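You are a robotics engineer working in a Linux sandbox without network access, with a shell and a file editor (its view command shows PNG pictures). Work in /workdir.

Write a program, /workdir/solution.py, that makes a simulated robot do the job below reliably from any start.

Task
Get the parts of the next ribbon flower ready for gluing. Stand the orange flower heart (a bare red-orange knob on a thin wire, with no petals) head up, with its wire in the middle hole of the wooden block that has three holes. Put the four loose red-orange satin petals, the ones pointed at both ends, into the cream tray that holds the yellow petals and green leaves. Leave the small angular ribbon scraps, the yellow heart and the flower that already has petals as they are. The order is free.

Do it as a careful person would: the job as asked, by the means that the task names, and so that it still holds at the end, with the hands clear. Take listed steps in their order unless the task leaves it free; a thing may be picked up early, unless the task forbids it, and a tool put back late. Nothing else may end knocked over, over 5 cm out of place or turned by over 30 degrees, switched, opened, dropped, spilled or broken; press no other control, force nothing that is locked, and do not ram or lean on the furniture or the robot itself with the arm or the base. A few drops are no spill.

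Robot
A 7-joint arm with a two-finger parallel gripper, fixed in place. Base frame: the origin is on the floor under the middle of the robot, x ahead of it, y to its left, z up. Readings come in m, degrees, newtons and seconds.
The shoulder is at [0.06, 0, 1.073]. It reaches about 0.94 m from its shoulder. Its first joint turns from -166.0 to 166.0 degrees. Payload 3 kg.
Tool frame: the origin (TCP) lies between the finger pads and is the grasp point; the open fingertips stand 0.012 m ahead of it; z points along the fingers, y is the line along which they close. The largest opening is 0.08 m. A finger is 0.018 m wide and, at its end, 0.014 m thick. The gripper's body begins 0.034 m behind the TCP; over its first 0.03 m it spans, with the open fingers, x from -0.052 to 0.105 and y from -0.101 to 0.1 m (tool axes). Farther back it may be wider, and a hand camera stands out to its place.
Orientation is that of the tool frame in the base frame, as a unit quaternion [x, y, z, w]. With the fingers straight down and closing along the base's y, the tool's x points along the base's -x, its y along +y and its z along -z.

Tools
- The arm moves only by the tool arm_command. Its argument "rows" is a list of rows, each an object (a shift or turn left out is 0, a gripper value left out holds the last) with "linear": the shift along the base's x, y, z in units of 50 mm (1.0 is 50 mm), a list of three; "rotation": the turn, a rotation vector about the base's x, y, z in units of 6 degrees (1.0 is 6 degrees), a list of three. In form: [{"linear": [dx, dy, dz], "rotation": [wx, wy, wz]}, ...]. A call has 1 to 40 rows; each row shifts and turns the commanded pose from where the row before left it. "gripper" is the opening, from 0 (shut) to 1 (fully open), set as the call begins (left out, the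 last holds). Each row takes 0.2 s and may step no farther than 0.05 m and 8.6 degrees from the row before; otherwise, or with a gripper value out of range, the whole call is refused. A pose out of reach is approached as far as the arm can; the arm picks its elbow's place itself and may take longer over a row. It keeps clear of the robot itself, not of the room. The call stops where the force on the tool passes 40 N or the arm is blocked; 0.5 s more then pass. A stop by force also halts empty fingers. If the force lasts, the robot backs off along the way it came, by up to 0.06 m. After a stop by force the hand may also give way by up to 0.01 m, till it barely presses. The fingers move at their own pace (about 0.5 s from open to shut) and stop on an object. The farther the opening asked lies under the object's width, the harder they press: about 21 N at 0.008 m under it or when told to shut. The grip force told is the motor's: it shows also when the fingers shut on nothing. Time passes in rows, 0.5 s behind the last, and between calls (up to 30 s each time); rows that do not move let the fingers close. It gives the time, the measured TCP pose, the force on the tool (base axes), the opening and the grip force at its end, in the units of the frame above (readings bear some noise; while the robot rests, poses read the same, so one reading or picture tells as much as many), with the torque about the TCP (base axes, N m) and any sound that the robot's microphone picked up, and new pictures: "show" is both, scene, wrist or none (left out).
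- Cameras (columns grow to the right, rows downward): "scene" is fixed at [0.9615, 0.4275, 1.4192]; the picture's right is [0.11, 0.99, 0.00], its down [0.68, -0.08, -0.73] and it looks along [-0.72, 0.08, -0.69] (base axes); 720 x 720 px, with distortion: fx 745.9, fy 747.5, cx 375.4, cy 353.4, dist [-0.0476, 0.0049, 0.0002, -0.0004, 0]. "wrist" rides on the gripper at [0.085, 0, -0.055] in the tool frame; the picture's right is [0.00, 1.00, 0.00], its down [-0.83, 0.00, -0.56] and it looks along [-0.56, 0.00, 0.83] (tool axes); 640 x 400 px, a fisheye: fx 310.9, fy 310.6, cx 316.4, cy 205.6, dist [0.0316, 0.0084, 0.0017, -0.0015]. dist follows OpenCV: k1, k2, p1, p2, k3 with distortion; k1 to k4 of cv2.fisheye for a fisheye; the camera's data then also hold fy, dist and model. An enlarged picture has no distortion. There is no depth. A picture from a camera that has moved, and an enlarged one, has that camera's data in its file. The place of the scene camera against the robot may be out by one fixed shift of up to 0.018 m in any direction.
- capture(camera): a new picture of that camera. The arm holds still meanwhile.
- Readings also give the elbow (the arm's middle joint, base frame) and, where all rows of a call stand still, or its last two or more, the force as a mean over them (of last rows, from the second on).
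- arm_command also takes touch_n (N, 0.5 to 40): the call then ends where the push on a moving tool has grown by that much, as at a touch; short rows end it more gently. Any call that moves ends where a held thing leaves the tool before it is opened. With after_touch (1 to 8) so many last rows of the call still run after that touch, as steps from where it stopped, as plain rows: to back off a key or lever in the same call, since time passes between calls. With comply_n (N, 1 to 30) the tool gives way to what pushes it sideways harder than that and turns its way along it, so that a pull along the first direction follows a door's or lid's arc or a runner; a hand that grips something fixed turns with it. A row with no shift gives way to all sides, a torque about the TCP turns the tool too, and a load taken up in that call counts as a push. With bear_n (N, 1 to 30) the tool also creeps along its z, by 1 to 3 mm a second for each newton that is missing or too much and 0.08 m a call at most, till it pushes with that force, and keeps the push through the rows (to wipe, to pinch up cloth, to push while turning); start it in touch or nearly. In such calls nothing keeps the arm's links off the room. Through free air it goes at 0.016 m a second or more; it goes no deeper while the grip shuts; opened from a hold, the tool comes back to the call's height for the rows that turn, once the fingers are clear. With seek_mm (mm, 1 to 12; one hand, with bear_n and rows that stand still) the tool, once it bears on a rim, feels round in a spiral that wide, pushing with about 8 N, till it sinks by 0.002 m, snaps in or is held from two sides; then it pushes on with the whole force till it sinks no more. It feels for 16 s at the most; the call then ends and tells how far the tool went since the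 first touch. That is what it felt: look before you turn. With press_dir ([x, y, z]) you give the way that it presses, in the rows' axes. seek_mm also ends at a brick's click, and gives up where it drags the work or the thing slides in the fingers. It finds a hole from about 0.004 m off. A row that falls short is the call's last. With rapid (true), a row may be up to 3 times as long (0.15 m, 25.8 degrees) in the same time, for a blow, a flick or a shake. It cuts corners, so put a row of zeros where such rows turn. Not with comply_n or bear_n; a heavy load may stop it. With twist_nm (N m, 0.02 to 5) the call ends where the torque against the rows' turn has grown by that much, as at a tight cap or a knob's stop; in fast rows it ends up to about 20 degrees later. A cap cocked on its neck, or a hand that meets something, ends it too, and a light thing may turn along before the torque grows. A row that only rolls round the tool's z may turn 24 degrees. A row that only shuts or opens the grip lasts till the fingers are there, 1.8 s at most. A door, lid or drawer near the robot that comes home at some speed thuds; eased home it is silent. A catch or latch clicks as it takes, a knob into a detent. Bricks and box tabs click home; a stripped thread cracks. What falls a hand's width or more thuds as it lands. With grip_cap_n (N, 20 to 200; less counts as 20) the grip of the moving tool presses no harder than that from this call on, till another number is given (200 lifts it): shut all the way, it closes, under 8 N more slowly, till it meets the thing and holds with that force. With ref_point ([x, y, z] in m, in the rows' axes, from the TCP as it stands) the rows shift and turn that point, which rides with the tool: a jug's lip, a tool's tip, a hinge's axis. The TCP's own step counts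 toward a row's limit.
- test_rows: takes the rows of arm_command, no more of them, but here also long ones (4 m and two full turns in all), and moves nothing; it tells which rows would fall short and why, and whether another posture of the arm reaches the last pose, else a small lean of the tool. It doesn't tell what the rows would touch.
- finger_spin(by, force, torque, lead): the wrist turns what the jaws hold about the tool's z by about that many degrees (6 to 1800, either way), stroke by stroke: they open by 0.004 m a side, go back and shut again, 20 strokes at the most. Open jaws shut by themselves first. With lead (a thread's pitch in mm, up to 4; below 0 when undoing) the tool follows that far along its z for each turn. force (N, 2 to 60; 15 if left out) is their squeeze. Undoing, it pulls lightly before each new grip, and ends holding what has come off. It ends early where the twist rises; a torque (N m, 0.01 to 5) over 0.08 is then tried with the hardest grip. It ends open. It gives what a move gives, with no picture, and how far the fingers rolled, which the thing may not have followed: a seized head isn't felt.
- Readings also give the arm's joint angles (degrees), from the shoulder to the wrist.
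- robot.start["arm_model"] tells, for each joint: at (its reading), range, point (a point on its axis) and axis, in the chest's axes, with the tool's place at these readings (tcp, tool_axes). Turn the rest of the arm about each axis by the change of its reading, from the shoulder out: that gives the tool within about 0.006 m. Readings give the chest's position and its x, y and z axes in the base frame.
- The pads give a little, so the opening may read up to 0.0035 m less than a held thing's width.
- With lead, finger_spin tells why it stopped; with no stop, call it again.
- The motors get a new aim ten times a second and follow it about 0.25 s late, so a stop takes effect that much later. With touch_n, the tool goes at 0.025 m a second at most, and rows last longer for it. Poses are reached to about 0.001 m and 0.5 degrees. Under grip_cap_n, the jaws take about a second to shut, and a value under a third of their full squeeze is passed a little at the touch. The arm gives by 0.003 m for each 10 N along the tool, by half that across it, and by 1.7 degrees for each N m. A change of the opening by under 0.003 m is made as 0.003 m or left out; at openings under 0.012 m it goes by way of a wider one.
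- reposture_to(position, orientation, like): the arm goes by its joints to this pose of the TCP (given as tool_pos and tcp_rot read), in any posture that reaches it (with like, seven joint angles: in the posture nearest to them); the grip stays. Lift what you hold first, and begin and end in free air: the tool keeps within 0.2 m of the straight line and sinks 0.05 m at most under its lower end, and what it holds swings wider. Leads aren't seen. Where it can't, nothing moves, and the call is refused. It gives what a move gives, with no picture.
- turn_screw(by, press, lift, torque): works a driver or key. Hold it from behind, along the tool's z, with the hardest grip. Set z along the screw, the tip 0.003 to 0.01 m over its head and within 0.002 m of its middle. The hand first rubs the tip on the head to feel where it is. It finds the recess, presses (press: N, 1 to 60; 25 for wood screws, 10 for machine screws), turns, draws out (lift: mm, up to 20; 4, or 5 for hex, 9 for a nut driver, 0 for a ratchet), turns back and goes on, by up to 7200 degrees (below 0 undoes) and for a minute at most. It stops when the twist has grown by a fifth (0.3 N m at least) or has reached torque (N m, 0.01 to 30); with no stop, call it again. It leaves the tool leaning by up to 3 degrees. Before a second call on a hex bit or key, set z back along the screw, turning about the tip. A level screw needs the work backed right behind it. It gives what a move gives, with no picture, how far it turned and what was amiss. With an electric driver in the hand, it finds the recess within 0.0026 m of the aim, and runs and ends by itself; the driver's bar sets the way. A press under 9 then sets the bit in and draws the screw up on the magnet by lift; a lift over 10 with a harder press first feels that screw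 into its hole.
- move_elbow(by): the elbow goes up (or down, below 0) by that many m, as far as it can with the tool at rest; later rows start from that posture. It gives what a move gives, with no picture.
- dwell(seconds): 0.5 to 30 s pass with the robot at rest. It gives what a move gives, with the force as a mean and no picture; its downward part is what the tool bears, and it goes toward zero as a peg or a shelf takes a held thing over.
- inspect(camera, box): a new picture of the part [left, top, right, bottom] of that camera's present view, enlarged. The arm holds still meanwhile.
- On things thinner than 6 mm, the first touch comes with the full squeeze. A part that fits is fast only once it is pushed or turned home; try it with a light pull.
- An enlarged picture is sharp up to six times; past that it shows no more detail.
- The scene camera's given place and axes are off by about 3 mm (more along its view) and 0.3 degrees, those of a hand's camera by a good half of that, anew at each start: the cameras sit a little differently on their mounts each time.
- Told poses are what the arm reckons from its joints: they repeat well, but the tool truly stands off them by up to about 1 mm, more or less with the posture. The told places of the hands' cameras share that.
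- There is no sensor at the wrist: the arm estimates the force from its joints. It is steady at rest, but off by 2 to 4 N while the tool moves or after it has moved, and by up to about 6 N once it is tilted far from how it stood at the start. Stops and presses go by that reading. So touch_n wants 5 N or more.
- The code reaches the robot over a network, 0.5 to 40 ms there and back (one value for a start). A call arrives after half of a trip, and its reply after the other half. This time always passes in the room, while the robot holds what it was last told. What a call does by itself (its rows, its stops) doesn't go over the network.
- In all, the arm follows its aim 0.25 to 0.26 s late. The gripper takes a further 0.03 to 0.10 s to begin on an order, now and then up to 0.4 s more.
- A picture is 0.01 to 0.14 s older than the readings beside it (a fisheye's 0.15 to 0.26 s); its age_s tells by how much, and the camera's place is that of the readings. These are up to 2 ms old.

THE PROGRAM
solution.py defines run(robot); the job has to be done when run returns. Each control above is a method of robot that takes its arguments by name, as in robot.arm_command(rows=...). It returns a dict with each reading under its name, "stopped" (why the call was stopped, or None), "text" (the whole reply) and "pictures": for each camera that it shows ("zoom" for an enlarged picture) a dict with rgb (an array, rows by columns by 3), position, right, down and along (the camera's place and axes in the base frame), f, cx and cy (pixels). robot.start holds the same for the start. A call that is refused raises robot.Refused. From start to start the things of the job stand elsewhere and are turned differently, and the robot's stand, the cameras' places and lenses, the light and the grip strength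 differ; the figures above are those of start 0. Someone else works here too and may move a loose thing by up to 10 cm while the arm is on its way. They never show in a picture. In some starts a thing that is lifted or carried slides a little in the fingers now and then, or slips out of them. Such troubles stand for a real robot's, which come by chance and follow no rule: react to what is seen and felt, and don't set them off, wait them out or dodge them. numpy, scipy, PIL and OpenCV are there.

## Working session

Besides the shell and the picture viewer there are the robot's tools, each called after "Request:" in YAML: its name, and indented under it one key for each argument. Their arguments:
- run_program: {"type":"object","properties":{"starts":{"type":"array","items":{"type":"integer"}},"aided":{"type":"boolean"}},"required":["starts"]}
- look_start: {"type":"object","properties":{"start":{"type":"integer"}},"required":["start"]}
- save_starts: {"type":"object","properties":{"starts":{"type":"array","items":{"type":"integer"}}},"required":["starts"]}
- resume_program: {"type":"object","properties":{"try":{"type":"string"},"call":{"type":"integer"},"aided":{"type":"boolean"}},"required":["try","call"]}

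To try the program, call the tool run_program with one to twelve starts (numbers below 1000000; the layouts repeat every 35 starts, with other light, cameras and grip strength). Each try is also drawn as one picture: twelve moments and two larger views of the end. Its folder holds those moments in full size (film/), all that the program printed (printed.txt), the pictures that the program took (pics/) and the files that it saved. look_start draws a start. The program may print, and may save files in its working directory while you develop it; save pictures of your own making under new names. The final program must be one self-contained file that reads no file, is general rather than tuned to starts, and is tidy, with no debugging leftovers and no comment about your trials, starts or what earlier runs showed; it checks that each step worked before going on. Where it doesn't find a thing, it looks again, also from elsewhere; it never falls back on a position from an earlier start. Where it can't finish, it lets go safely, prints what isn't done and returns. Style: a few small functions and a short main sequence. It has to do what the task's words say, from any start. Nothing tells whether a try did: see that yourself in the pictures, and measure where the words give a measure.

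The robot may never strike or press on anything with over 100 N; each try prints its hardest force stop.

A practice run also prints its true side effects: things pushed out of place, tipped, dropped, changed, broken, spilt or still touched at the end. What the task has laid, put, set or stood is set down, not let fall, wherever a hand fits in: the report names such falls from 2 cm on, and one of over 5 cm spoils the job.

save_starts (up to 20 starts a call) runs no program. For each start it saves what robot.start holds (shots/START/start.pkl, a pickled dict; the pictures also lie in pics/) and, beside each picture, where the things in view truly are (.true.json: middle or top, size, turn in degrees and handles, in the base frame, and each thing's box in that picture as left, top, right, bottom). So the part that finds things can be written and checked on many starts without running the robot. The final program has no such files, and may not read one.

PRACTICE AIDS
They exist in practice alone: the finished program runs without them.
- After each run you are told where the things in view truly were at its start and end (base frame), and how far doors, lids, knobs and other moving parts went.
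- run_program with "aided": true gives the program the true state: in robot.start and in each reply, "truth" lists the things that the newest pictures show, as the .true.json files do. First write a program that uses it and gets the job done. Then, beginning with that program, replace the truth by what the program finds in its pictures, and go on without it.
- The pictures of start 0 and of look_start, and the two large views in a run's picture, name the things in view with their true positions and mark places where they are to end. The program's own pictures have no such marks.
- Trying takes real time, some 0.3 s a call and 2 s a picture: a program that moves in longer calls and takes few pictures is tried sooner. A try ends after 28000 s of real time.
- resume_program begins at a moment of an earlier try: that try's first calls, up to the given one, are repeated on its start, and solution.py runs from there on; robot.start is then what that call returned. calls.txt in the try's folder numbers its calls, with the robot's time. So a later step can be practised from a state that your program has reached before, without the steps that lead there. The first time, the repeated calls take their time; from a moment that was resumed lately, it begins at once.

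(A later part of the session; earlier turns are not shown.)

```bash
cd /workdir; cat src/p4_job.py
```

```text
# ---------------------------------------------------------------- looking round

class Bench:
    """What is known of the table; every entry comes from this run's pictures."""

    def __init__(self, arm):
        self.arm = arm
        self.block = self.tray = self.heart = None
        self.leads = []                         # where loose petals were seen last

    def table_view(self, z, step):
        """The scene camera's view of everything in reach, with the arm out of the way."""
        arm = self.arm
        if np.linalg.norm(arm.pos - arm.home[0]) > 0.01:
            arm.travel(*arm.home)
        centre = on_plane(arm.scene["position"], arm.scene["position"] + arm.scene["along"], UP * z, UP)
        view = View(arm.scene_picture(), centre, 0.7, step)
        view.red &= np.linalg.norm(view.points - arm.joints.points[0], axis=-1) < 1.03
        return view

    def sweep(self, z, step):
        """Wrist views that together cover the table before the robot."""
        shoulder = self.arm.joints.points[0]
        ahead = unit(level(self.arm.scene["position"] + self.arm.scene["along"] - shoulder))
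        for reach, swing in itertools.product((0.62, 0.78, 0.46), (0, -22, 22)):
            place = at_height(shoulder + reach * turned(ahead, swing), z)
            try:
                yield View(self.arm.look_at(place, 0.28), place, 0.25, step)
            except Trouble:
                continue

    def note_block(self, holes):
        """Keep the block's place, with its second axis pointing away from the robot."""
        axis = holes[2] - holes[0]
        axis *= np.sign(np.cross(UP, axis) @ (holes[1] - self.arm.joints.points[0]))
        self.block = Box(at_height(holes[1], TABLE + BLOCK_HALF[2]), axis, BLOCK_HALF)
        self.arm.obstacles["block"] = Box(self.block.centre, axis, np.add(BLOCK_HALF, 0.004))
        # The bench lamp overhangs the back of the table, behind the block.
        lamp = self.block.centre + np.array([-0.107, 0.372, 0.52]) @ self.block.axes
        self.arm.obstacles.setdefault("lamp", Box(lamp, axis, (0.105, 0.105, 0.195)))

    def scene_holes(self, near):
        place = at_height(near, BLOCK_TOP)
        return find_holes(View(self.arm.scene_picture(place, 0.14), place, 0.16, 0.0004))

    def locate_block(self):
        """Find the block, and use its holes to true up both cameras."""
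        arm = self.arm
        found = (self.scene_holes(p) for p in find_wood(self.table_view(TABLE + 0.03, 0.003))[:4])
        swept = (find_holes(view) for view in self.sweep(BLOCK_TOP, 0.0005))
        holes = next((h for h in itertools.chain(found, swept) if h is not None), None)
        if holes is None:
            raise Trouble("the block is not to be seen")
        self.note_block(holes)
        seen, arm.wrist_shift = [], np.zeros(3)
        for side in (self.block.axes[0], -self.block.axes[0]):
            sides = [turned(side, a) for a in (0, 20, -20, 40, -40)]
            pic = arm.look_at(holes[1], 0.19, sides)
            spots = find_holes(View(pic, holes[1], 0.2, 0.0004))
            if spots is None:
                raise Trouble("the block's holes are not to be seen")
            seen.append((spots if (spots[2] - spots[0]) @ self.block.axes[0] > 0 else spots[::-1], arm.rot[:, :2]))
        (first, first_axes), (second, second_axes) = seen
        shift = np.linalg.lstsq(first_axes - second_axes, (second - first).mean(0), rcond=None)[0]
        log("wrist shift", shift * 1e3)  #DEV
        if np.linalg.norm(shift) > 0.007:
            raise Trouble("the block has moved")
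        arm.wrist_shift = np.r_[shift, 0]
        holes = (first + second + (first_axes + second_axes) @ shift) / 2
        self.note_block(holes)
        arm.travel(*arm.home)
        self.true_up_scene(holes)

    def true_up_scene(self, holes):
        """Shift the scene camera so that its lines of sight meet the holes where they are."""
        arm = self.arm
        spots = self.scene_holes(holes[1])
        if spots is None:
            raise Trouble("the scene camera does not show the holes")
        spots = spots if (spots[2] - spots[0]) @ (holes[2] - holes[0]) > 0 else spots[::-1]
        eye = arm.scene["position"] + arm.scene_shift
        across = [np.eye(3) - np.outer(ray, ray) for ray in (unit(spot - eye) for spot in spots)]
        shift = arm.scene_shift + np.linalg.solve(sum(across) + 0.003 * np.eye(3),
                                                  sum(a @ (hole - eye) for a, hole in zip(across, holes)))
        log("hole", holes[1], "scene shift", shift * 1e3)  #DEV
        if np.linalg.norm(shift) > 0.035:
            raise Trouble("the block has moved")
        arm.scene_shift = shift

    def survey(self):
        """Rough places of the tray, the heart and the loose petals from the scene camera."""
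        view = self.table_view(TABLE + 0.01, 0.00125)
        self.tray, self.heart, self.leads = find_tray(view), find_heart(view), []
        places = [at_height(p.mean(0), TABLE + 0.002) for p in view.blobs(view.red, 80, 2500)]
        places = [on_plane(view.eye, at_height(p, TABLE + 0.01), p, UP) for p in places]
        while places:
            group = [p for p in places if np.linalg.norm(p - places[0]) < 0.13]
            places = [p for p in places if np.linalg.norm(p - places[0]) >= 0.13]
            middle = np.mean(group, axis=0)
            petals = find_petals(View(self.arm.scene_picture(middle, 0.12), middle, 0.15, 0.0004))
            self.leads += [p.centre for p in self.loose(petals)
                           if all(np.linalg.norm(p.centre - lead) > 0.01 for lead in self.leads)]
        log("survey tray", self.tray and self.tray.centre, "heart", self.heart, "leads", np.array(self.leads))  #DEV

    def loose(self, petals):
        return [p for p in petals if self.tray is None or self.tray.gap(p.centre, 2) > -TRAY_WALL]

    def look_at_tray(self):
        """Measure the tray from above; gives the view of its floor."""
        for attempt in range(3):
            if attempt == 1:
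                self.survey()
            if attempt == 2:
                self.tray = next(filter(None, map(find_tray, self.sweep(TABLE + 0.01, 0.001))), None)
            for _ in range(2 if self.tray else 0):
                aimed = self.tray.centre
                pic = self.arm.look_at(aimed, 0.22)
                self.tray = find_tray(View(pic, at_height(aimed, TABLE + 0.013), 0.22, 0.0008))
                log("tray", self.tray and (self.tray.centre, self.tray.axes[0]))  #DEV
                if self.tray is None:
                    break
                if np.linalg.norm(self.tray.centre - aimed) < 0.025:
                    return View(pic, at_height(self.tray.centre, TRAY_FLOOR + 0.002), 0.12, 0.0005)
        raise Trouble("the tray is not to be seen")


def finger_marks(opening):
    """Points that cover both fingertips, in the tool frame."""
    across = opening / 2 + np.linspace(0, FINGER_THICK, 5)
    return grid(np.linspace(-0.5, 0.5, 5) * FINGER_WIDTH, np.r_[-across, across], [FINGERTIP])


# ---------------------------------------------------------------- the petals

PETAL_PINCH, PETAL_RELEASE = 0.0105, 0.022


def petals_in_tray(view, tray):
    """How many red petals lie on the tray's floor; touching ones are told by their area."""
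    patches = [p for p in view.blobs(view.red, 130, 3000) if tray.gap(p.mean(0), 2) < -TRAY_WALL]
    return sum(max(1, int(len(p) * view.step ** 2 / 440e-6 + 0.35)) for p in patches)


def plan_pinch(bench, view, petals):
    """The easiest way to pinch one of the petals: (petal, TCP, orientation, opening), or None."""
    arm, options = bench.arm, []
    hard, soft = view.room(view.things() & (view.room(view.red) > 0.002)), view.room(view.red)
    for petal, twist, slide in itertools.product(petals, (0, 15, -15, 30, -30, 45, -45, 60, -60, 90), (0, 0.004, -0.004)):
        rot = hand_down(turned(petal.axis, twist))
        x, y = ((petal.points - petal.centre) @ rot - (slide, 0, 0)).T[:2]
        y = y[np.abs(x) < FINGER_WIDTH / 2 + 0.002]
        opening = np.ptp(y) + 0.006
        centre = petal.centre + rot @ (slide, (y.min() + y.max()) / 2, 0)
        marks = centre + finger_marks(opening) @ rot.T
        room = view.at(hard, marks, 1).min()
        if bench.tray:
            room = min(room, bench.tray.gap(marks, 2).min())
        cost = ((twist / 30) ** 2 + abs(slide) * 150 + 2 * np.mean(view.at(soft, marks, 1) < 0.001)
                + 1500 * max(0, 0.004 - room))
        if room > 0:
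            options += [(cost + (lean / 12) ** 2 + degrees_between(hand_down(side), arm.rot) / 400,
                         petal, centre, side, lean, opening)
                        for side in (rot[:, 0], -rot[:, 0]) for lean in (0, 8, -8, 16, -16, 22)]
    for cost, petal, centre, side, lean, opening in sorted(options, key=lambda option: option[0]):
        rot = hand_down(side, lean)
        edge = rot @ (-np.sign(lean) * FINGER_WIDTH / 2, 0, FINGERTIP)      # what touches the table
        pos = at_height(centre, TABLE) - (edge + rot[:, 2] * FINGERTIP * 0.6) / 1.6 * (1, 1, 0) - edge * UP
        if arm.can_work_at(pos, rot):
            log("pinch", petal.centre, "cost %.1f" % cost, "twist %.0f" % np.degrees(np.arccos(min(1, abs(side @ petal.axis)))), "lean", lean, "open %.4f" % opening)  #DEV
            return petal, pos, rot, opening
    return None


def holds_petal(arm):
    """Whether red fills the gap between the fingertips."""
    between = arm.pos + arm.rot[:, 2] * (FINGERTIP - 0.003)
    view = View(arm.wrist_picture(), between, 0.02, 0.0005, arm.rot[:, :2].T)
    gap = between + grid(np.linspace(-0.012, 0.012, 13), np.linspace(-0.004, 0.004, 9), [0]) @ arm.rot.T
    log("held", view.at(view.red, gap).mean())  #DEV
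    return view.at(view.red, gap).mean() > 0.2


def find_loose_petals(bench):
    """A close view and the loose petals in it; looks further and further round for them."""
    arm = bench.arm
    for attempt in range(3):
        if attempt == 1:
            bench.survey()
        if attempt == 2:
            swept = (bench.loose(find_petals(view)) for view in bench.sweep(TABLE + 0.002, 0.0005))
            bench.leads = [p.centre for p in next(filter(None, swept), [])]
        while bench.leads:
            group = [p for p in bench.leads if np.linalg.norm(p - bench.leads[0]) < 0.08]
            bench.leads = [p for p in bench.leads if np.linalg.norm(p - bench.leads[0]) >= 0.08]
            middle = np.mean(group, axis=0)
            view = View(arm.look_at(middle, 0.135), middle, 0.13, 0.0004)
            petals = bench.loose(find_petals(view))
            if petals:
                bench.leads += [p.centre for p in petals
                                if all(np.linalg.norm(p.centre - lead) > 0.015 for lead in bench.leads)]
                return view, petals
    raise Trouble("no loose petal is to be seen")


def pick_petal(bench):
    """Pinch a loose petal; gives its outline in the tool frame."""
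    arm = bench.arm
    view, petals = find_loose_petals(bench)
    for attempt in range(4):
        plan = plan_pinch(bench, view, petals)
        if plan is None:
            raise Trouble("no petal can be pinched where it lies")
        petal, pos, rot, opening = plan
        if attempt and np.linalg.norm(level(pos - arm.pos)) < 0.006 and degrees_between(rot, arm.rot) < 35:
            break
        arm.grip(opening)
        arm.travel(at_height(pos, TRAVEL), rot)
        view = View(arm.wrist_picture(), petal.centre, 0.08, 0.0003)
        petals = [p for p in find_petals(view) if np.linalg.norm(p.centre - petal.centre) < 0.012]
        if not petals:
            raise Trouble("the petal is no longer where it was")
    else:
        raise Trouble("the petal does not lie still")
    if abs(opening - arm.opening) > 0.0015:
        arm.grip(opening)
    arm.straight(pos + UP * 0.02, rot)
    arm.settle(pos + UP * 0.02, rot)
    arm.straight(pos + UP * 0.003, step=0.004, touch_n=6)
    if arm.pos[2] < pos[2] + 0.006:
        arm.command([{}] * 6, bear_n=2)
    log("down", (arm.pos - pos) * 1e3, arm.opening)  #DEV
    if abs(arm.pos[2] - pos[2]) > 0.004:
        raise Trouble("a finger did not get down to the table")
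    snap(arm)  #DEV
    arm.grip(PETAL_PINCH)
    snap(arm)  #DEV
    arm.rise()
    if not holds_petal(arm):
        raise Trouble("the petal was not caught")
    bench.leads = [p for p in bench.leads if np.linalg.norm(p - petal.centre) > 0.015]
    return (petal.points[::40] - at_height(pos, petal.centre[2])) @ hand_down(rot[:, 0])


def plan_spot(bench, view, outline):
    """TCP and orientation that lay the held petal on the freest part of the tray's floor."""
    arm, tray, options = bench.arm, bench.tray, []
    others, reds = view.room(view.yellow | view.green), view.room(view.red)
    spots = at_height(tray.centre, TRAY_FLOOR) + grid(np.arange(-0.06, 0.061, 0.004), np.arange(-0.04, 0.041, 0.004), [0]) @ tray.axes
    for angle in range(0, 360, 15):
        rot = hand_down(turned(tray.axes[0], angle))
        cover, marks = (spots[:, None] + p @ rot.T for p in (outline, finger_marks(PETAL_RELEASE)))
        fits = (tray.gap(cover, 2).max(1) < -TRAY_WALL - 0.004) & (tray.gap(marks, 2).max(1) < -TRAY_WALL - 0.003)
        if bench.heart:
            fits[fits] = distance_to_heart(marks[fits], bench.heart).min(1) > 0.012
        cost = (np.clip(1 - view.at(others, cover) / 0.004, 0, 1).mean(1)
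                + 8 * np.clip(1 - view.at(reds, cover) / 0.007, 0, 1).mean(1)
                + 0.3 * (view.at(reds, marks) == 0).mean(1) + degrees_between(rot, arm.rot) / 1e4)
        options += [(cost[i], spots[i], rot) for i in np.flatnonzero(fits)]
    for cost, spot, rot in sorted(options, key=lambda option: option[0])[:400]:
        pos = spot + UP * (FINGERTIP + 0.0055)
        if arm.can_work_at(pos, rot):
            log("spot", pos, "cost %.2f" % cost)  #DEV
            return pos, rot
    raise Trouble("no spot in the tray can be reached")


def tray_unmoved(arm, view):
    """Whether the leaves and yellow petals in sight lie where the earlier view has them."""
    now = View(arm.wrist_picture(), view.points.mean((0, 1)), 0.12, 0.001)
    marks = now.points[now.opened(now.yellow | now.green, 0.004)]
    share = np.mean(view.at(view.room(view.yellow | view.green), marks, 1) < 0.004) if len(marks) else 0
    log("tray unmoved", len(marks), share)  #DEV
    return len(marks) > 100 and share > 0.7


def place_petal(bench, view, outline):
    """Lay the held petal in the tray, of which view is the latest look."""
    arm = bench.arm
    for _ in range(3):
        pos, rot = plan_spot(bench, view, outline)
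        arm.travel(at_height(pos, TRAVEL), rot)
        if not holds_petal(arm):
            raise Trouble("the petal slipped out")
        if tray_unmoved(arm, view):
            break
        view = bench.look_at_tray()
    else:
        raise Trouble("the tray does not stand still")
    arm.settle(at_height(pos, TRAVEL), rot)
    arm.straight(pos, step=0.005, touch_n=6)
    log("laid", (arm.pos - pos) * 1e3)  #DEV
    if arm.pos[2] > pos[2] + 0.005:
        arm.straight(arm.pos + UP * 0.002)
    arm.grip(PETAL_RELEASE)
    snap(arm)  #DEV
    arm.rise()


def fill_tray(bench):
    """Move petals until the tray shows all four; gives how many it shows."""
    count = 0
    for rounds_left in range(3 * PETALS + 2, -1, -1):
        try:
            view = bench.look_at_tray()
            count = petals_in_tray(view, bench.tray)
            log("in tray", count)  #DEV
            if count >= PETALS or not rounds_left:
                break
            place_petal(bench, view, pick_petal(bench))
        except Trouble as trouble:
            print("petals:", trouble)
            let_go(bench)
    return count
```

```bash
cd /workdir; cat src/p5_heart.py; cat runs/011_start0/log.txt | cut -c1-220 | head -120
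```

```text
# ---------------------------------------------------------------- the heart

WIRE_OPENING = 0.018
HOVER = 0.009                                   # of the wire's tip over the block while aiming


def sight_heart(pic, guess, half=0.2):
    middle = guess.head + 0.07 * guess.wire
    return find_heart(View(pic, middle, half, 0.0006), guess)


def measure_heart(bench):
    """The lying heart in space, from two wrist views; also gives the second picture."""
    arm = bench.arm
    for attempt in range(4):
        if attempt in (1, 2):
            bench.survey()
        if attempt == 3:
            bench.heart = next(filter(None, map(find_heart, bench.sweep(TABLE + 0.012, 0.0008))), None)
        guess, sights = bench.heart, []
        for offset in (-0.04, 0.04) if guess else ():
            across = unit(np.cross(UP, guess.wire))
            pic = arm.look_at(guess.head + 0.055 * guess.wire + offset * across, 0.19)
            seen = sight_heart(pic, guess)
            if seen is None:
                break
            sights.append((pic["position"], seen))
        if len(sights) < 2:
            continue
        normals = [unit(np.cross(seen.head - eye, seen.wire)) for eye, seen in sights]
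        wire = unit(np.cross(*normals))
        wire *= np.sign(wire @ guess.wire)
        heads = [on_plane(eye, seen.head, other_eye, normal)
                 for (eye, seen), (other_eye, _), normal in zip(sights, sights[::-1], normals[::-1])]
        heart = Heart(np.mean(heads, axis=0), wire)
        log("heart", heart, "gap", (heads[0] - heads[1]) * 1e3, "angle", np.degrees(np.arccos(abs(normals[0] @ normals[1]))))  #DEV
        if np.linalg.norm(heads[0] - heads[1]) < 0.015 and TABLE - 0.004 < wire_points(heart)[:, 2].min() < BLOCK_TOP + 0.02:
            bench.heart = heart
            return heart, pic
    raise Trouble("the heart is not to be seen")


def plan_grasp(bench, heart, view):
    """The best grasp of the wire: TCP, orientation, and whether it serves to stand the heart up."""
    things = view.things() & (view.room(view.red) > 0.002)
    things[things] = distance_to_heart(view.points[things], heart) > 0.0065
    things, petals, options = view.room(things), view.room(view.red), []
    for distance, side, lean in itertools.product((0.034, 0.042, 0.052, 0.062, 0.08, 0.095, 0.11, 0.125),
                                                  (-1, 1), (8, 0, 16, -8, 22)):
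        rot = hand_down(side * heart.wire, lean)
        point = heart.head + distance * heart.wire
        pos = point - rot[:, 2] * (FINGERTIP - 0.008)
        marks = pos + finger_marks(WIRE_OPENING) @ rot.T
        pos[2] += max(0, TABLE + 0.0025 - marks[:, 2].min())
        room = min(view.at(things, marks, 1).min(), bench.block.gap(marks).min(),
                   bench.tray.gap(marks).min() if bench.tray else 1)
        serves = side < 0 and distance < 0.07 and rot[:, 2] @ heart.wire > -0.1 and rot[:, 2] @ heart.wire < 0.5
        cost = (3 * (not serves) + 15 * distance + abs(lean) / 20 + 2000 * max(0, 0.004 - room)
                + np.mean(view.at(petals, marks, 1) == 0))
        options.append((cost, pos, rot, serves))
    for cost, pos, rot, serves in sorted(options, key=lambda option: option[0]):
        if bench.arm.can_work_at(pos, rot):
            log("grasp", pos, "cost %.2f" % cost, "serves", serves, "dist", np.linalg.norm(pos - heart.head), "lean", np.degrees(np.arccos(-rot[2, 2])))  #DEV
            return pos, rot, serves
    raise Trouble("the heart is out of reach")


def note_grip(arm, heart):
    """Keep where the heart sits in the tool frame."""
    arm.held = Heart((heart.head - arm.pos) @ arm.rot, heart.wire @ arm.rot)
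    arm.load = np.column_stack([wire_points(arm.held), [HEAD_RADIUS] + [0.004] * 17])


def held_heart(arm):
    return Heart(arm.pos + arm.rot @ arm.held.head, arm.rot @ arm.held.wire)


def holds_heart(arm):
    """Whether the fingers are kept apart by something as thin as the wire."""
    log("opening", arm.opening)  #DEV
    return 0.0005 < arm.opening < 0.005


def grasp_heart(bench, heart, pos, rot):
    """Pinch the wire at the planned pose and lift the heart."""
    arm = bench.arm
    above = at_height(pos, max(TRAVEL, pos[2] + 0.03))
    arm.grip(WIRE_OPENING)
    arm.travel(above, rot)
    arm.settle(above, rot)
    pic, point = arm.wrist_picture(), heart.head + heart.wire * ((pos - heart.head) @ heart.wire)
    view = View(pic, point, 0.15, 0.0005, (heart.wire, unit(np.cross(UP, heart.wire))))
    head, wire = trace_wire(view, view.darkness(0.007), *heart)
    shown = view.at(view.darkness(0.007), head + np.linspace(0.02, 0.15, 60)[:, None] * wire, np.nan, 1)
    offset = (on_plane(head, head + wire, point, heart.wire) - point) @ rot[:, 1]
    log("hover", "offset %.4f" % offset, "shown", np.mean(shown[np.isfinite(shown)] > 0.25))  #DEV
    if abs(offset) > 0.005 or np.mean(shown[np.isfinite(shown)] > 0.25) < 0.4:
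        raise Trouble("the heart is no longer where it was")
    arm.straight(pos + offset * rot[:, 1], step=0.005, touch_n=6)
    if arm.pos[2] > pos[2] + 0.004:
        raise Trouble("a finger touched down beside the wire")
    snap(arm)  #DEV
    arm.grip(0)
    note_grip(arm, Heart(heart.head + rot[:, 1] * ((arm.pos - point) @ rot[:, 1]), heart.wire))
    arm.rise(above[2])
    snap(arm)  #DEV
    if not holds_heart(arm):
        raise Trouble("the wire was not caught")


def free_berths(bench):
    """Ways to lay the heart on bare table behind the block, where the good grasp reaches it."""
    arm, block = bench.arm, bench.block
    middle = at_height(block.centre + 0.19 * block.axes[1] + 0.08 * block.axes[0], TABLE + 0.005)
    view = View(arm.look_at(middle, 0.3), middle, 0.35, 0.001)
    ahead = (view.points - view.eye) @ arm.rot
    taken = view.things() | ~view.seen | (ahead[..., 0] < -1.05 * ahead[..., 2])
    for box in filter(None, (block, bench.tray)):
        taken |= box.gap(view.points, 2) < 0.005
    room, berths = view.room(taken), []
    for along, back, angle in grid(np.arange(-0.16, 0.33, 0.02), np.arange(0.06, 0.31, 0.02), range(0, 360, 20)):
        head = at_height(block.centre + along * block.axes[0] + back * block.axes[1], TABLE + HEAD_RADIUS)
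        heart = Heart(head, turned(X, angle))
        points = wire_points(heart)
        margin = (view.at(room, points) - np.r_[[0.03] * 6, [0.012] * 12]).min()
        if margin > -0.005 and ((points - block.centre) @ block.axes[1]).min() > 0:
            berths.append((min(margin, 0.025), heart))
    log("berths", len(berths))  #DEV
    return berths


def lay_heart(bench, berths):
    """Lay the held heart down on the best berth that this grasp and the next can reach."""
    arm, now = bench.arm, held_heart(bench.arm)

    def cost(berth):
        margin, heart = berth
        return -40 * margin + np.linalg.norm(heart.head - now.head) - 0.15 * heart.wire @ now.wire

    for _, heart in sorted(berths, key=cost):
        rot = frame(UP, heart.wire) @ frame(UP, now.wire).T @ arm.rot
        pos = heart.head - rot @ arm.held.head
        lowest = min((pos + finger_marks(WIRE_OPENING) @ rot.T)[:, 2].min(), (pos + wire_points(arm.held) @ rot.T)[:, 2].min())
        pos[2] += max(0.001, TABLE + 0.002 - lowest)
        if arm.can_work_at(pos, rot) and arm.can_work_at(heart.head + 0.04 * heart.wire + 0.005 * UP, hand_down(-heart.wire)):
            break
    else:
        raise Trouble("there is no room to lay the heart down")
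    log("lay", heart)  #DEV
    arm.travel(at_height(pos, max(TRAVEL, pos[2] + 0.03)), rot)
    if not holds_heart(arm):
        raise Trouble("the heart slipped out")
    arm.straight(pos, step=0.004, touch_n=6)
    release(arm, WIRE_OPENING)
    arm.rise()
    bench.heart = heart


def release(arm, opening):
    arm.grip(opening)
    arm.held, arm.load = None, np.empty((0, 4))


def take_heart(bench, to_stand):
    """Grasp the heart; True if it is held so that it can be stood up, else it is laid on bare table."""
    heart, pic = measure_heart(bench)
    view = View(pic, heart.head + 0.07 * heart.wire, 0.14, 0.0006)
    pos, rot, serves = plan_grasp(bench, heart, view)
    berths = None if serves and to_stand else free_berths(bench)
    grasp_heart(bench, heart, pos, rot)
    if berths is not None:
        lay_heart(bench, berths)
    return berths is None


def upright(arm, heading):
    """The orientation that holds the wire plumb with the fingers pointing along heading."""
    return frame(-UP, heading) @ frame(arm.held.wire, UP).T


def over_hole(arm, hole, heading, height):
    """The pose with the wire plumb and its tip at height over the hole."""
    rot = upright(arm, heading)
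    return hole + UP * height - rot @ (arm.held.head + WIRE * arm.held.wire), rot


def choose_heading(arm, hole):
    """The way for the fingers to point so that the scene camera sees the wire from the side."""
    eye = arm.scene["position"] + arm.scene_shift
    out, to_eye = unit(level(hole - arm.joints.points[0])), unit(level(eye - hole))
    sights = np.vstack([np.linspace(p, p + 0.5 * unit(eye - p), 40)
                        for p in (hole, hole + UP * 0.09, hole + UP * (WIRE + 0.03))])
    options = []
    for angle in (*range(-115, -34, 10), *range(35, 116, 10)):
        heading = turned(out, angle)
        postures = [arm.posture(*over_hole(arm, hole, heading, height), carrying=False)
                    for height in (0.04, -HOLE_DEPTH)]
        if all(q is not None for q in postures):
            middles, radii = arm.joints.balls(postures[0], np.empty((0, 4)))
            free = (np.linalg.norm(sights[:, None] - middles, axis=-1) - radii).min()
            aspect = np.degrees(np.arccos(heading @ to_eye))
            options.append((abs(aspect - 60) / 15 + abs(abs(angle) - 65) / 25 + 300 * max(0, 0.012 - free), angle, aspect, free))
    if not options:
        raise Trouble("the hole cannot be reached")
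    log("heading", min(options))  #DEV
    return turned(out, min(options)[1])


def look_at_wire(bench, hole):
    """Measure the held heart, its tip and the middle hole in one enlarged scene picture."""
    arm = bench.arm
    guess = held_heart(arm)
    middle = (hole + guess.head) / 2
    pic = arm.scene_picture(middle, 0.135)
    view = View(pic, on_plane(middle, middle + arm.rot[:, 1], arm.pos, arm.rot[:, 1]), 0.16, 0.0003,
                (arm.rot[:, 0], arm.rot[:, 2]))
    heart = find_heart(view, guess, 45)
    tip = heart and find_tip(view, heart)
    holes = find_holes(View(pic, hole, 0.19, 0.0004))
    log("wire", heart, "tip", tip, "len", tip is not None and np.linalg.norm(tip - heart.head), "hole", holes is not None and holes[1])  #DEV
    if holes is None:
        holes = bench.scene_holes(hole)
    if tip is None or holes is None:
        return None
    bench.note_block(holes)
    return heart, tip - heart.wire * WIRE_RADIUS, holes[1]


def stands_in_hole(bench):
    """Whether the scene camera shows the head over the middle hole and the wire deep in it."""
    arm, hole = bench.arm, at_height(bench.block.centre, BLOCK_TOP)
    guess = Heart(hole + UP * (WIRE - HOLE_DEPTH), -UP)
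    pic = arm.scene_picture(hole + UP * 0.07, 0.12)
    across = unit(np.cross(UP, pic["position"] - hole))
    heart = find_heart(View(pic, hole + UP * 0.07, 0.12, 0.0003, (across, UP)), guess, 12)
    if heart is None:
        return False
    miss = np.linalg.norm(np.cross(hole - heart.head, heart.wire))
    log("standing", heart, "miss %.4f" % miss, "out %.4f" % np.linalg.norm(hole - heart.head))  #DEV
    return miss < 0.004 and np.linalg.norm(hole - heart.head) < WIRE - HOLE_DEPTH / 2


def insert_heart(bench):
    """Turn the held heart upright and feed its wire into the middle hole."""
    arm, hole = bench.arm, at_height(bench.block.centre, BLOCK_TOP)
    heading = choose_heading(arm, hole)
    arm.travel(*over_hole(arm, hole, heading, 0.035))
    felt = None                                 # the tip's height under the TCP, once it has touched wood
    for _ in range(14):
        if not holds_heart(arm):
            raise Trouble("the heart slipped out")
        seen = look_at_wire(bench, hole)
        if seen is None:
            raise Trouble("the wire or the hole is not to be seen")
        heart, tip, hole = seen
        if felt is not None and abs(arm.pos[2] - felt - tip[2]) < 0.005:
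            tip = on_plane(arm.scene["position"] + arm.scene_shift, tip, UP * (arm.pos[2] - felt), UP)
        note_grip(arm, Heart(tip - WIRE * heart.wire, heart.wire))
        miss, plumb = np.linalg.norm(level(tip - hole)), heart.wire[2] < -np.cos(np.radians(1.5))
        log("aim miss", (tip - hole) * 1e3, "tilt", np.degrees(np.arccos(-heart.wire[2])))  #DEV
        if not plumb or miss > 0.003 or abs(tip[2] - hole[2] - HOVER) > 0.004:
            arm.settle(*over_hole(arm, hole, heading, HOVER if miss < 0.03 else 0.035))
            continue
        arm.settle(arm.pos + level(hole - tip), arm.rot)
        start, height = arm.aim[0], (held_heart(arm).head + WIRE * held_heart(arm).wire - hole)[2]
        above = arm.pos[2]
        arm.straight(start - UP * (height + HOLE_DEPTH + 0.003), step=0.0015, touch_n=6)
        depth = above - arm.pos[2] - height
        log("depth %.4f" % depth)  #DEV
        if depth > HOLE_DEPTH - 0.012 and stands_in_hole(bench):
            return
        felt = arm.pos[2] - BLOCK_TOP if depth < 0.005 else felt
        arm.straight(start, step=0.005)
    raise Trouble("the wire does not go into the hole")


def leave_heart(bench):
    """Open the fingers and back away from the standing heart."""
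    arm, hole = bench.arm, at_height(bench.block.centre, BLOCK_TOP)
    release(arm, 0.04)
    arm.straight(arm.aim[0] - 0.06 * unit(level(arm.rot[:, 2])), step=0.01)
    arm.obstacles["heart"] = Box(hole + UP * 0.075, X, (0.03, 0.03, 0.085))


def stand_heart(bench):
    """Stand the heart in the middle hole; gives whether it is seen standing there."""
    for _ in range(7):
        try:
            if take_heart(bench, to_stand=True):
                insert_heart(bench)
                leave_heart(bench)
                if stands_in_hole(bench):
                    return True
                del bench.arm.obstacles["heart"]
        except Trouble as trouble:
            print("heart:", trouble)
            let_go(bench)
    return False


def clear_heart_from_petals(bench):
    """Lay the heart aside if it lies on or by the loose petals."""
    for _ in range(3):
        if bench.heart is None or (len(bench.leads) >= PETALS
                                   and distance_to_heart(np.array(bench.leads), bench.heart).min() > 0.045):
            return
        try:
            take_heart(bench, to_stand=False)
            bench.survey()
            return
        except Trouble as trouble:
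            print("heart:", trouble)
            let_go(bench)


# ---------------------------------------------------------------- the job

def let_go(bench):
    """Set down whatever is held and raise the open hand."""
    arm = bench.arm
    release(arm, 0.025)
    arm.rise()


def run(robot):
    bench = Bench(Arm(robot))
    bench.arm.held = None
    bench.locate_block()
    bench.survey()
    clear_heart_from_petals(bench)
    count = fill_tray(bench)
    standing = stand_heart(bench)
    print("RESULT", count, standing)
travel [0.224  0.4604 0.945 ] h 0 0 1 q [ 70.   1.   0. 138.   0.  41. -64.]
travel [0.2232 0.4609 0.945 ] h 0 0 1 q [ 70.   1.   0. 138.   0.  41.  96.]
wrist shift [0.0962 2.4884]
travel [0.0433 0.3845 1.0126] h 0 0 1 q [ 93. -24.   0. 153.  -0.  51.  92.]
hole [0.2185 0.4732 0.81  ] scene shift [-1.7876 12.3671  2.7815]
survey tray [0.4081 0.5102 0.768 ] heart Heart(head=array([0.635 , 0.4491, 0.77  ]), wire=array([-0.9304,  0.3666,  0.    ])) leads [[0.4712 0.6274 0.762 ]
 [0.5164 0.6194 0.762 ]
 [0.5167 0.6541 0.762 ]
 [0.4901 0.6877 0.762 ]]
travel [0.4002 0.4986 0.933 ] h 0 0 1 q [ 56.  19.  -0. 115.   0.  46.   0.]
tray (array([0.4107, 0.5111, 0.768 ]), array([ 0.829 , -0.5592,  0.    ]))
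in tray 0
travel [0.4982 0.6714 0.842 ] h 0 0 1 q [ 57.  70.   0.  41.  -0.  70. -34.]
pinch [0.4684 0.6267 0.762 ] cost 0.1 twist 0 lean 0 open 0.0196
travel [0.4685 0.6268 0.813 ] h 0 0 1 q [ 57.  55.   0.  73.  -0.  52. -57.]
pinch [0.4686 0.6265 0.762 ] cost 0.0 twist 0 lean 0 open 0.0193
down [ 0.2576 -0.2256 -0.2   ] 0.0198
held 0.7094017
spot [0.3665 0.5313 0.7835] cost 0.00
travel [0.3665 0.5313 0.813 ] h 0 0 1 q [ 60.  33.  -0. 113.   0.  34. -56.]
held 0.7777778
tray unmoved 3257 1.0
laid [-0.0735  0.055  -0.2   ]
travel [0.4028 0.4996 0.933 ] h 0 0 1 q [ 56.  19.  -0. 114.   0.  47.   0.]
tray (array([0.4113, 0.5103, 0.768 ]), array([ 0.829 , -0.5592,  0.    ]))
in tray 1
travel [0.528  0.6473 0.842 ] h 0 0 1 q [54. 68.  0. 44. -0. 68. 68.]
pinch [0.5137 0.6544 0.762 ] cost 0.1 twist 0 lean 0 open 0.0249
travel [0.5136 0.6543 0.813 ] h 0 0 1 q [55. 69.  0. 46. -0. 65. 69.]
pinch [0.5137 0.6544 0.762 ] cost 0.1 twist 0 lean 0 open 0.0249
down [-0.2874  0.0634  0.7   ] 0.0246
held 0.71794873
spot [0.4224 0.5124 0.7835] cost 0.00
travel [0.4224 0.5124 0.813 ] h 0 0 1 q [ 55.  35.  -0. 109.   0.  36.  74.]
held 0.7008547
tray unmoved 2843 1.0
laid [ 0.5086 -0.3346  0.9   ]
travel [0.4033 0.4987 0.933 ] h 0 0 1 q [ 55.  19.  -0. 114.   0.  47.   0.]
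tray (array([0.4101, 0.5108, 0.768 ]), array([ 0.829 , -0.5592,  0.    ]))
in tray 2
travel [0.5238 0.6479 0.842 ] h 0 0 1 q [54. 67.  0. 46. -0. 67. 68.]
pinch [0.5143 0.6256 0.762 ] cost 0.0 twist 0 lean 0 open 0.0213
travel [0.5143 0.6255 0.813 ] h 0 0 1 q [54. 61.  0. 61. -0. 58. 67.]
pinch [0.5144 0.6256 0.762 ] cost 0.0 twist 0 lean 0 open 0.0213
down [ 0.1926 -0.224   0.1   ] 0.0216
held 0.7948718
spot [0.4022 0.4776 0.7835] cost 0.00
travel [0.4022 0.4776 0.813 ] h 0 0 1 q [ 54.  30.  -0. 119.   0.  31.  28.]
held 0.75213677
tray unmoved 2205 1.0
laid [0.2463 0.5207 0.    ]
travel [0.4022 0.4993 0.933 ] h 0 0 1 q [ 56.  19.  -0. 114.   0.  47.   0.]
tray (array([0.4106, 0.5107, 0.768 ]), array([ 0.829 , -0.5592,  0.    ]))
in tray 3
travel [0.4878 0.6739 0.8659] h 0 0 1 q [ 54.  54.   3.  70.   9.  45. -43.]
pinch [0.4867 0.6874 0.762 ] cost 1.5 twist 30 lean 8 open 0.0258
travel [0.4905 0.6808 0.813 ] h 0 0 1 q [ 55.  69.   2.  48.   6.  60. -68.]
pinch [0.487  0.6875 0.762 ] cost 1.5 twist 30 lean 8 open 0.0266
down [0.1798 0.1202 2.3888] 0.0258
held 0.0
PRINT petals: the petal was not caught
travel [0.4027 0.4992 0.933 ] h 0 0 1 q [ 56.  19.  -0. 114.   0.  47.   0.]
tray (array([0.411 , 0.5108, 0.768 ]), array([ 0.829 , -0.5592,  0.    ]))
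in tray 3
travel [0.4875 0.6735 0.8659] h 0 0 1 q [ 54.  54.   3.  70.   9.  45. -43.]
pinch [0.481  0.6862 0.762 ] cost 0.5 twist 0 lean 8 open 0.0188
travel [0.4831 0.6788 0.813 ] h 0 0 1 q [ 56.  65.   2.  54.   6.  56. -61.]
pinch [0.4807 0.6858 0.762 ] cost 0.5 twist 0 lean 8 open 0.0190
down [0.0226 0.2672 2.4888] 0.0183
held 0.094017096
PRINT petals: the petal was not caught
travel [0.403  0.4992 0.933 ] h 0 0 1 q [ 55.  19.  -0. 114.   0.  47.   0.]
tray (array([0.4106, 0.5109, 0.768 ]), array([ 0.829 , -0.5592,  0.    ]))
in tray 3
travel [0.4819 0.6723 0.8659] h 0 0 1 q [ 54.  53.   4.  72.   9.  44. -43.]
travel [0.0433 0.3845 1.0126] h 0 0 1 q [ 93. -24.   0. 153.  -0.  51.  92.]
survey tray [0.4082 0.5127 0.768 ] heart Heart(head=array([0.635, 0.449, 0.77 ]), wire=array([-0.9304,  0.3666,  0.    ])) leads []
travel [0.2517 0.5463 0.987 ] h 0 0 1 q [ 71.  11.  -0. 118.   0.  51.   0.]
travel [0.4424 0.4347 0.987 ] h 0 0 1 q [ 49.  11.  -0. 118.   0.  51.   0.]
travel [0.0331 0.5784 0.987 ] h 0 0 1 q [ 93.  11.  -0. 118.   0.  51.   0.]
travel [0.2745 0.6112 1.0109] h 0 0 1 q [ 71.  14.  -0. 114.   0.  37.   0.]
travel [0.1614 0.727  0.9182] h 0 0 1 q [ 82.  35.  -0. 112.   0. -13.   0.]
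PRINT petals: no loose petal is to be seen
travel [0.4003 0.5011 0.933 ] h 0 0 1 q [ 56.  19.  -0. 114.   0.  47.   0.]
tray (array([0.4107, 0.5112, 0.768 ]), array([ 0.829 , -0.5592,  0.    ]))
in tray 3
travel [0.0433 0.3845 1.0126] h 0 0 1 q [ 93. -24.   0. 153.  -0.  51.  92.]
survey tray [0.4076 0.5108 0.768 ] heart Heart(head=array([0.635, 0.449, 0.77 ]), wire=array([-0.9304,  0.3667,  0.    ])) leads []
travel [0.2517 0.5463 0.987 ] h 0 0 1 q [ 71.  11.  -0. 118.   0.  51.   0.]
travel [0.4424 0.4347 0.987 ] h 0 0 1 q [ 49.  11.  -0. 118.   0.  51.   0.]
travel [0.0331 0.5784 0.987 ] h 0 0 1 q [ 93.  11.  -0. 118.   0.  51.   0.]
travel [0.2745 0.6112 1.0109] h 0 0 1 q [ 71.  14.  -0. 114.   0.  37.   0.]
travel [0.161  0.7266 0.9182] h 0 0 1 q [ 82.  35.  -0. 112.   0. -13.   0.]
PRINT petals: no loose petal is to be seen
travel [0.3997 0.4992 0.933 ] h 0 0 1 q [ 56.  19.  -0. 115.   0.  46.   0.]
tray (array([0.4105, 0.511 , 0.768 ]), array([ 0.829 , -0.5592,  0.    ]))
in tray 3
travel [0.0433 0.3845 1.0126] h 0 0 1 q [ 93. -24.   0. 153.  -0.  51.  92.]
survey tray [0.4082 0.5102 0.768 ] heart Heart(head=array([0.635 , 0.4491, 0.77  ]), wire=array([-0.9304,  0.3665,  0.    ])) leads []
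travel [0.2517 0.5463 0.987 ] h 0 0 1 q [ 71.  11.  -0. 118.   0.  51.   0.]
travel [0.4424 0.4347 0.987 ] h 0 0 1 q [ 49.  11.  -0. 118.   0.  51.   0.]
travel [0.0331 0.5784 0.987 ] h 0 0 1 q [ 93.  11.  -0. 118.   0.  51.   0.]
travel [0.2745 0.6112 1.0109] h 0 0 1 q [ 71.  14.  -0. 114.   0.  37.   0.]
travel [0.1613 0.7267 0.9182] h 0 0 1 q [ 82.  35.  -0. 112.   0. -13.   0.]
PRINT petals: no loose petal is to be seen
travel [0.4003 0.4986 0.933 ] h 0 0 1 q [ 56.  19.  -0. 115.   0.  46.   0.]
tray (array([0.4107, 0.5103, 0.768 ]), array([ 0.829 , -0.5592,  0.    ]))
in tray 3
travel [0.0433 0.3845 1.0126] h 0 0 1 q [ 93. -24.   0. 153.  -0.  51.  92.]
survey tray [0.4088 0.5102 0.768 ] heart Heart(head=array([0.635 , 0.4491, 0.77  ]), wire=array([-0.9304,  0.3664,  0.    ])) leads []
travel [0.2517 0.5463 0.987 ] h 0 0 1 q [ 71.  11.  -0. 118.   0.  51.   0.]
travel [0.4424 0.4347 0.987 ] h 0 0 1 q [ 49.  11.  -0. 118.   0.  51.   0.]
travel [0.0331 0.5784 0.987 ] h 0 0 1 q [ 93.  11.  -0. 118.   0.  51.   0.]
travel [0.2745 0.6112 1.0109] h 0 0 1 q [ 71.  14.  -0. 114.   0.  37.   0.]
travel [0.1611 0.7271 0.9182] h 0 0 1 q [ 82.  35.  -0. 112.   0. -13.   0.]
PRINT petals: no loose petal is to be seen
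travel [0.4009 0.4986 0.933 ] h 0 0 1 q [ 56.  19.  -0. 115.   0.  46.   0.]
tray (array([0.4112, 0.5117, 0.768 ]), array([ 0.829 , -0.5592,  0.    ]))
in tray 3
travel [0.0433 0.3845 1.0126] h 0 0 1 q [ 93. -24.   0. 153.  -0.  51.  92.]
```

```bash
cd /workdir; ls runs/011_start0/ runs/011_start0/pics | grep -v json | head -90 | tr '\n' ' '; cat dev/tile.py
```

```text
runs/011_start0/: calls.txt film film.png log.txt pics printed.txt solution.py  runs/011_start0/pics: 000_scene.png 000_wrist.png 001_scene.png 002_zoom.png 005_wrist.png 009_wrist.png 011_zoom.png 012_scene.png 013_zoom.png 014_zoom.png 015_zoom.png 016_zoom.png 017_zoom.png 020_wrist.png 022_wrist.png 026_wrist.png 034_zoom.png 037_zoom.png 039_wrist.png 042_wrist.png 043_wrist.png 050_zoom.png 054_wrist.png 056_wrist.png 060_wrist.png 066_zoom.png 069_zoom.png 071_wrist.png 074_wrist.png 075_wrist.png 082_zoom.png 086_wrist.png 088_wrist.png 092_wrist.png 097_zoom.png 099_zoom.png 102_wrist.png 104_wrist.png 105_wrist.png 112_zoom.png 115_wrist.png 118_wrist.png 121_wrist.png 129_zoom.png 131_zoom.png 133_wrist.png 137_wrist.png 139_wrist.png 142_wrist.png 150_zoom.png 152_zoom.png 154_wrist.png 158_wrist.png 160_wrist.png 163_scene.png 164_zoom.png 165_zoom.png 166_zoom.png 167_zoom.png 168_zoom.png 170_wrist.png 172_wrist.png 175_wrist.png 177_wrist.png 179_wrist.png 183_wrist.png 185_scene.png 186_zoom.png 187_zoom.png 188_zoom.png 189_zoom.png 190_zoom.png 192_wrist.png 194_wrist.png 197_wrist.png 199_wrist.png 201_wrist.png 204_wrist.png 207_scene.png 208_zoom.png import sys,cv2,numpy as np
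out,cols,size=sys.argv[1],int(sys.argv[2]),int(sys.argv[3])
ims=[]
for f in sys.argv[4:]:
    im=cv2.imread(f); h,w=im.shape[:2]; k=size/max(h,w)
    im=cv2.resize(im,(round(w*k),round(h*k)),interpolation=cv2.INTER_AREA)
    c=np.zeros((size,size,3),np.uint8); c[:im.shape[0],:im.shape[1]]=im
    cv2.putText(c,f.split('/')[-1][:-4],(5,18),0,0.6,(0,255,0),2); ims.append(c)
while len(ims)%cols: ims.append(ims[0]*0)
cv2.imwrite(out,np.vstack([np.hstack(ims[i:i+cols]) for i in range(0,len(ims),cols)]))
```

```bash
cd /workdir; P=runs/011_start0/pics; python3 dev/tile.py /tmp/a.png 4 400 $P/121_wrist.png $P/129_zoom.png $P/131_zoom.png $P/133_wrist.png $P/142_wrist.png $P/150_zoom.png $P/152_zoom.png $P/154_wrist.png $P/158_wrist.png $P/160_wrist.png $P/163_scene.png $P/034_zoom.png $P/037_zoom.png $P/039_wrist.png $P/097_zoom.png $P/099_zoom.png
```

```text
(no output)
```

View /tmp/a.png

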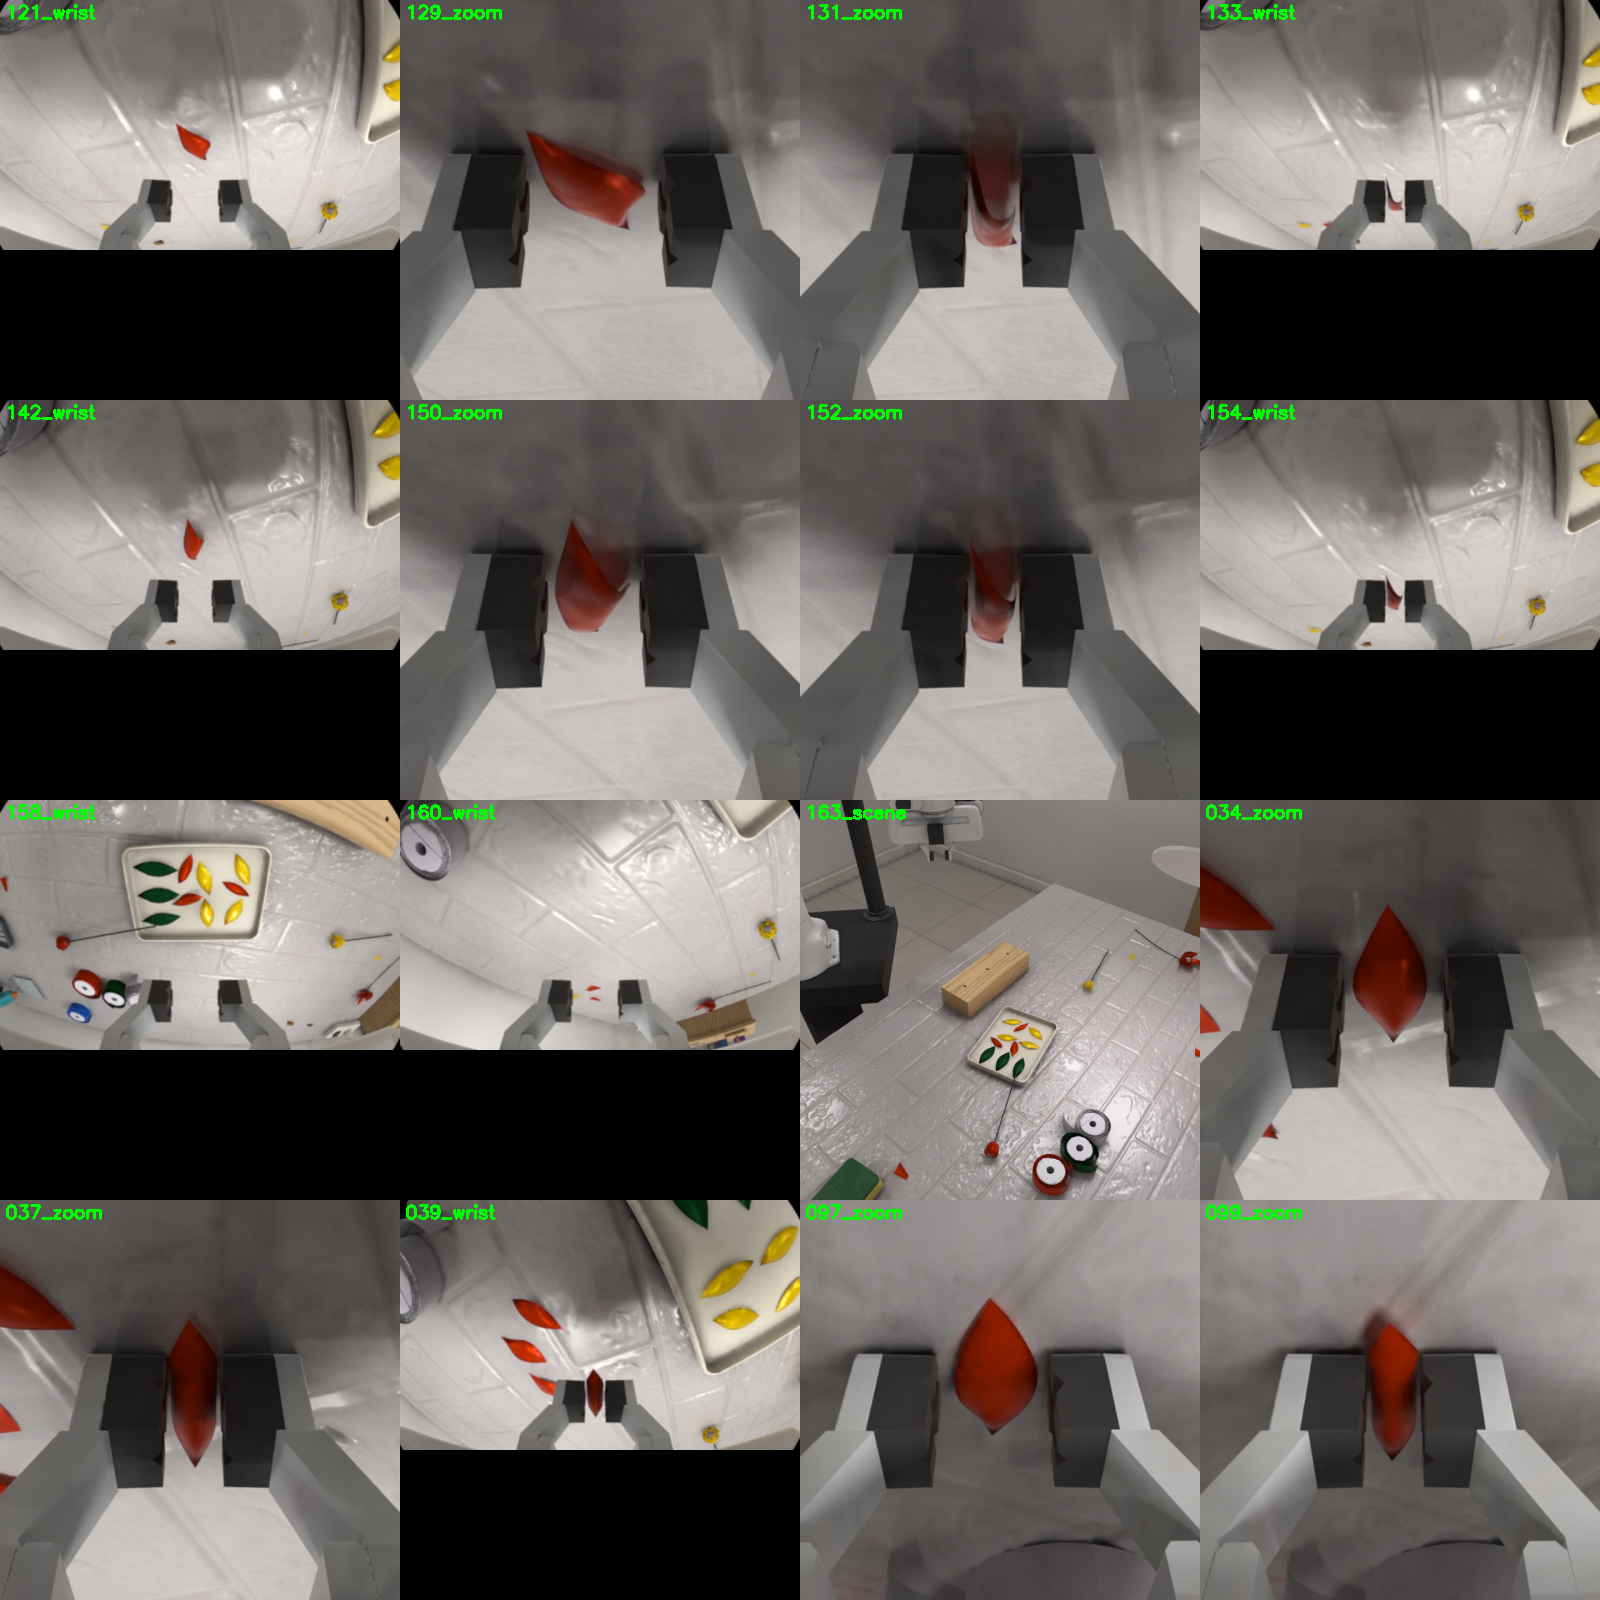

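```bash
cd /workdir; P=runs/011_start0/pics; python3 - <<'E'
import cv2,numpy as np
P='runs/011_start0/pics/'
def crop(n,b,s=520):
    im=cv2.imread(P+n+'.png'); im=im[b[1]:b[3],b[0]:b[2]]
    im=cv2.resize(im,(s,s),interpolation=cv2.INTER_CUBIC); cv2.putText(im,n,(5,20),0,0.7,(0,255,0),2); return im
r1=[crop('022_wrist',(200,100,440,340)),crop('054_wrist',(200,100,440,340)),crop('086_wrist',(200,100,440,340))]
r2=[crop('118_wrist',(200,100,440,340)),crop('139_wrist',(200,100,440,340)),crop('154_wrist',(240,240,400,400))]
r3=[crop('066_zoom',(0,0,640,640)),crop('069_zoom',(0,0,640,640)),crop('158_wrist',(170,100,470,400))]
cv2.imwrite('/tmp/a.png',np.vstack([np.hstack(r) for r in (r1,r2,r3)]))
E
sed -n 150,165p runs/011_start0/calls.txt | cut -c1-200
```

```text
150 209.6 s arm_command
151 209.6 s capture
152 213.4 s arm_command
153 213.4 s capture
154 214.3 s arm_command
155 218.3 s arm_command
156 218.3 s capture
157 224.2 s arm_command
158 224.2 s capture
159 224.8 s inspect
160 224.9 s inspect
161 225.0 s inspect
162 225.1 s inspect
163 225.2 s inspect
164 230.6 s arm_command
165 230.6 s capture
```

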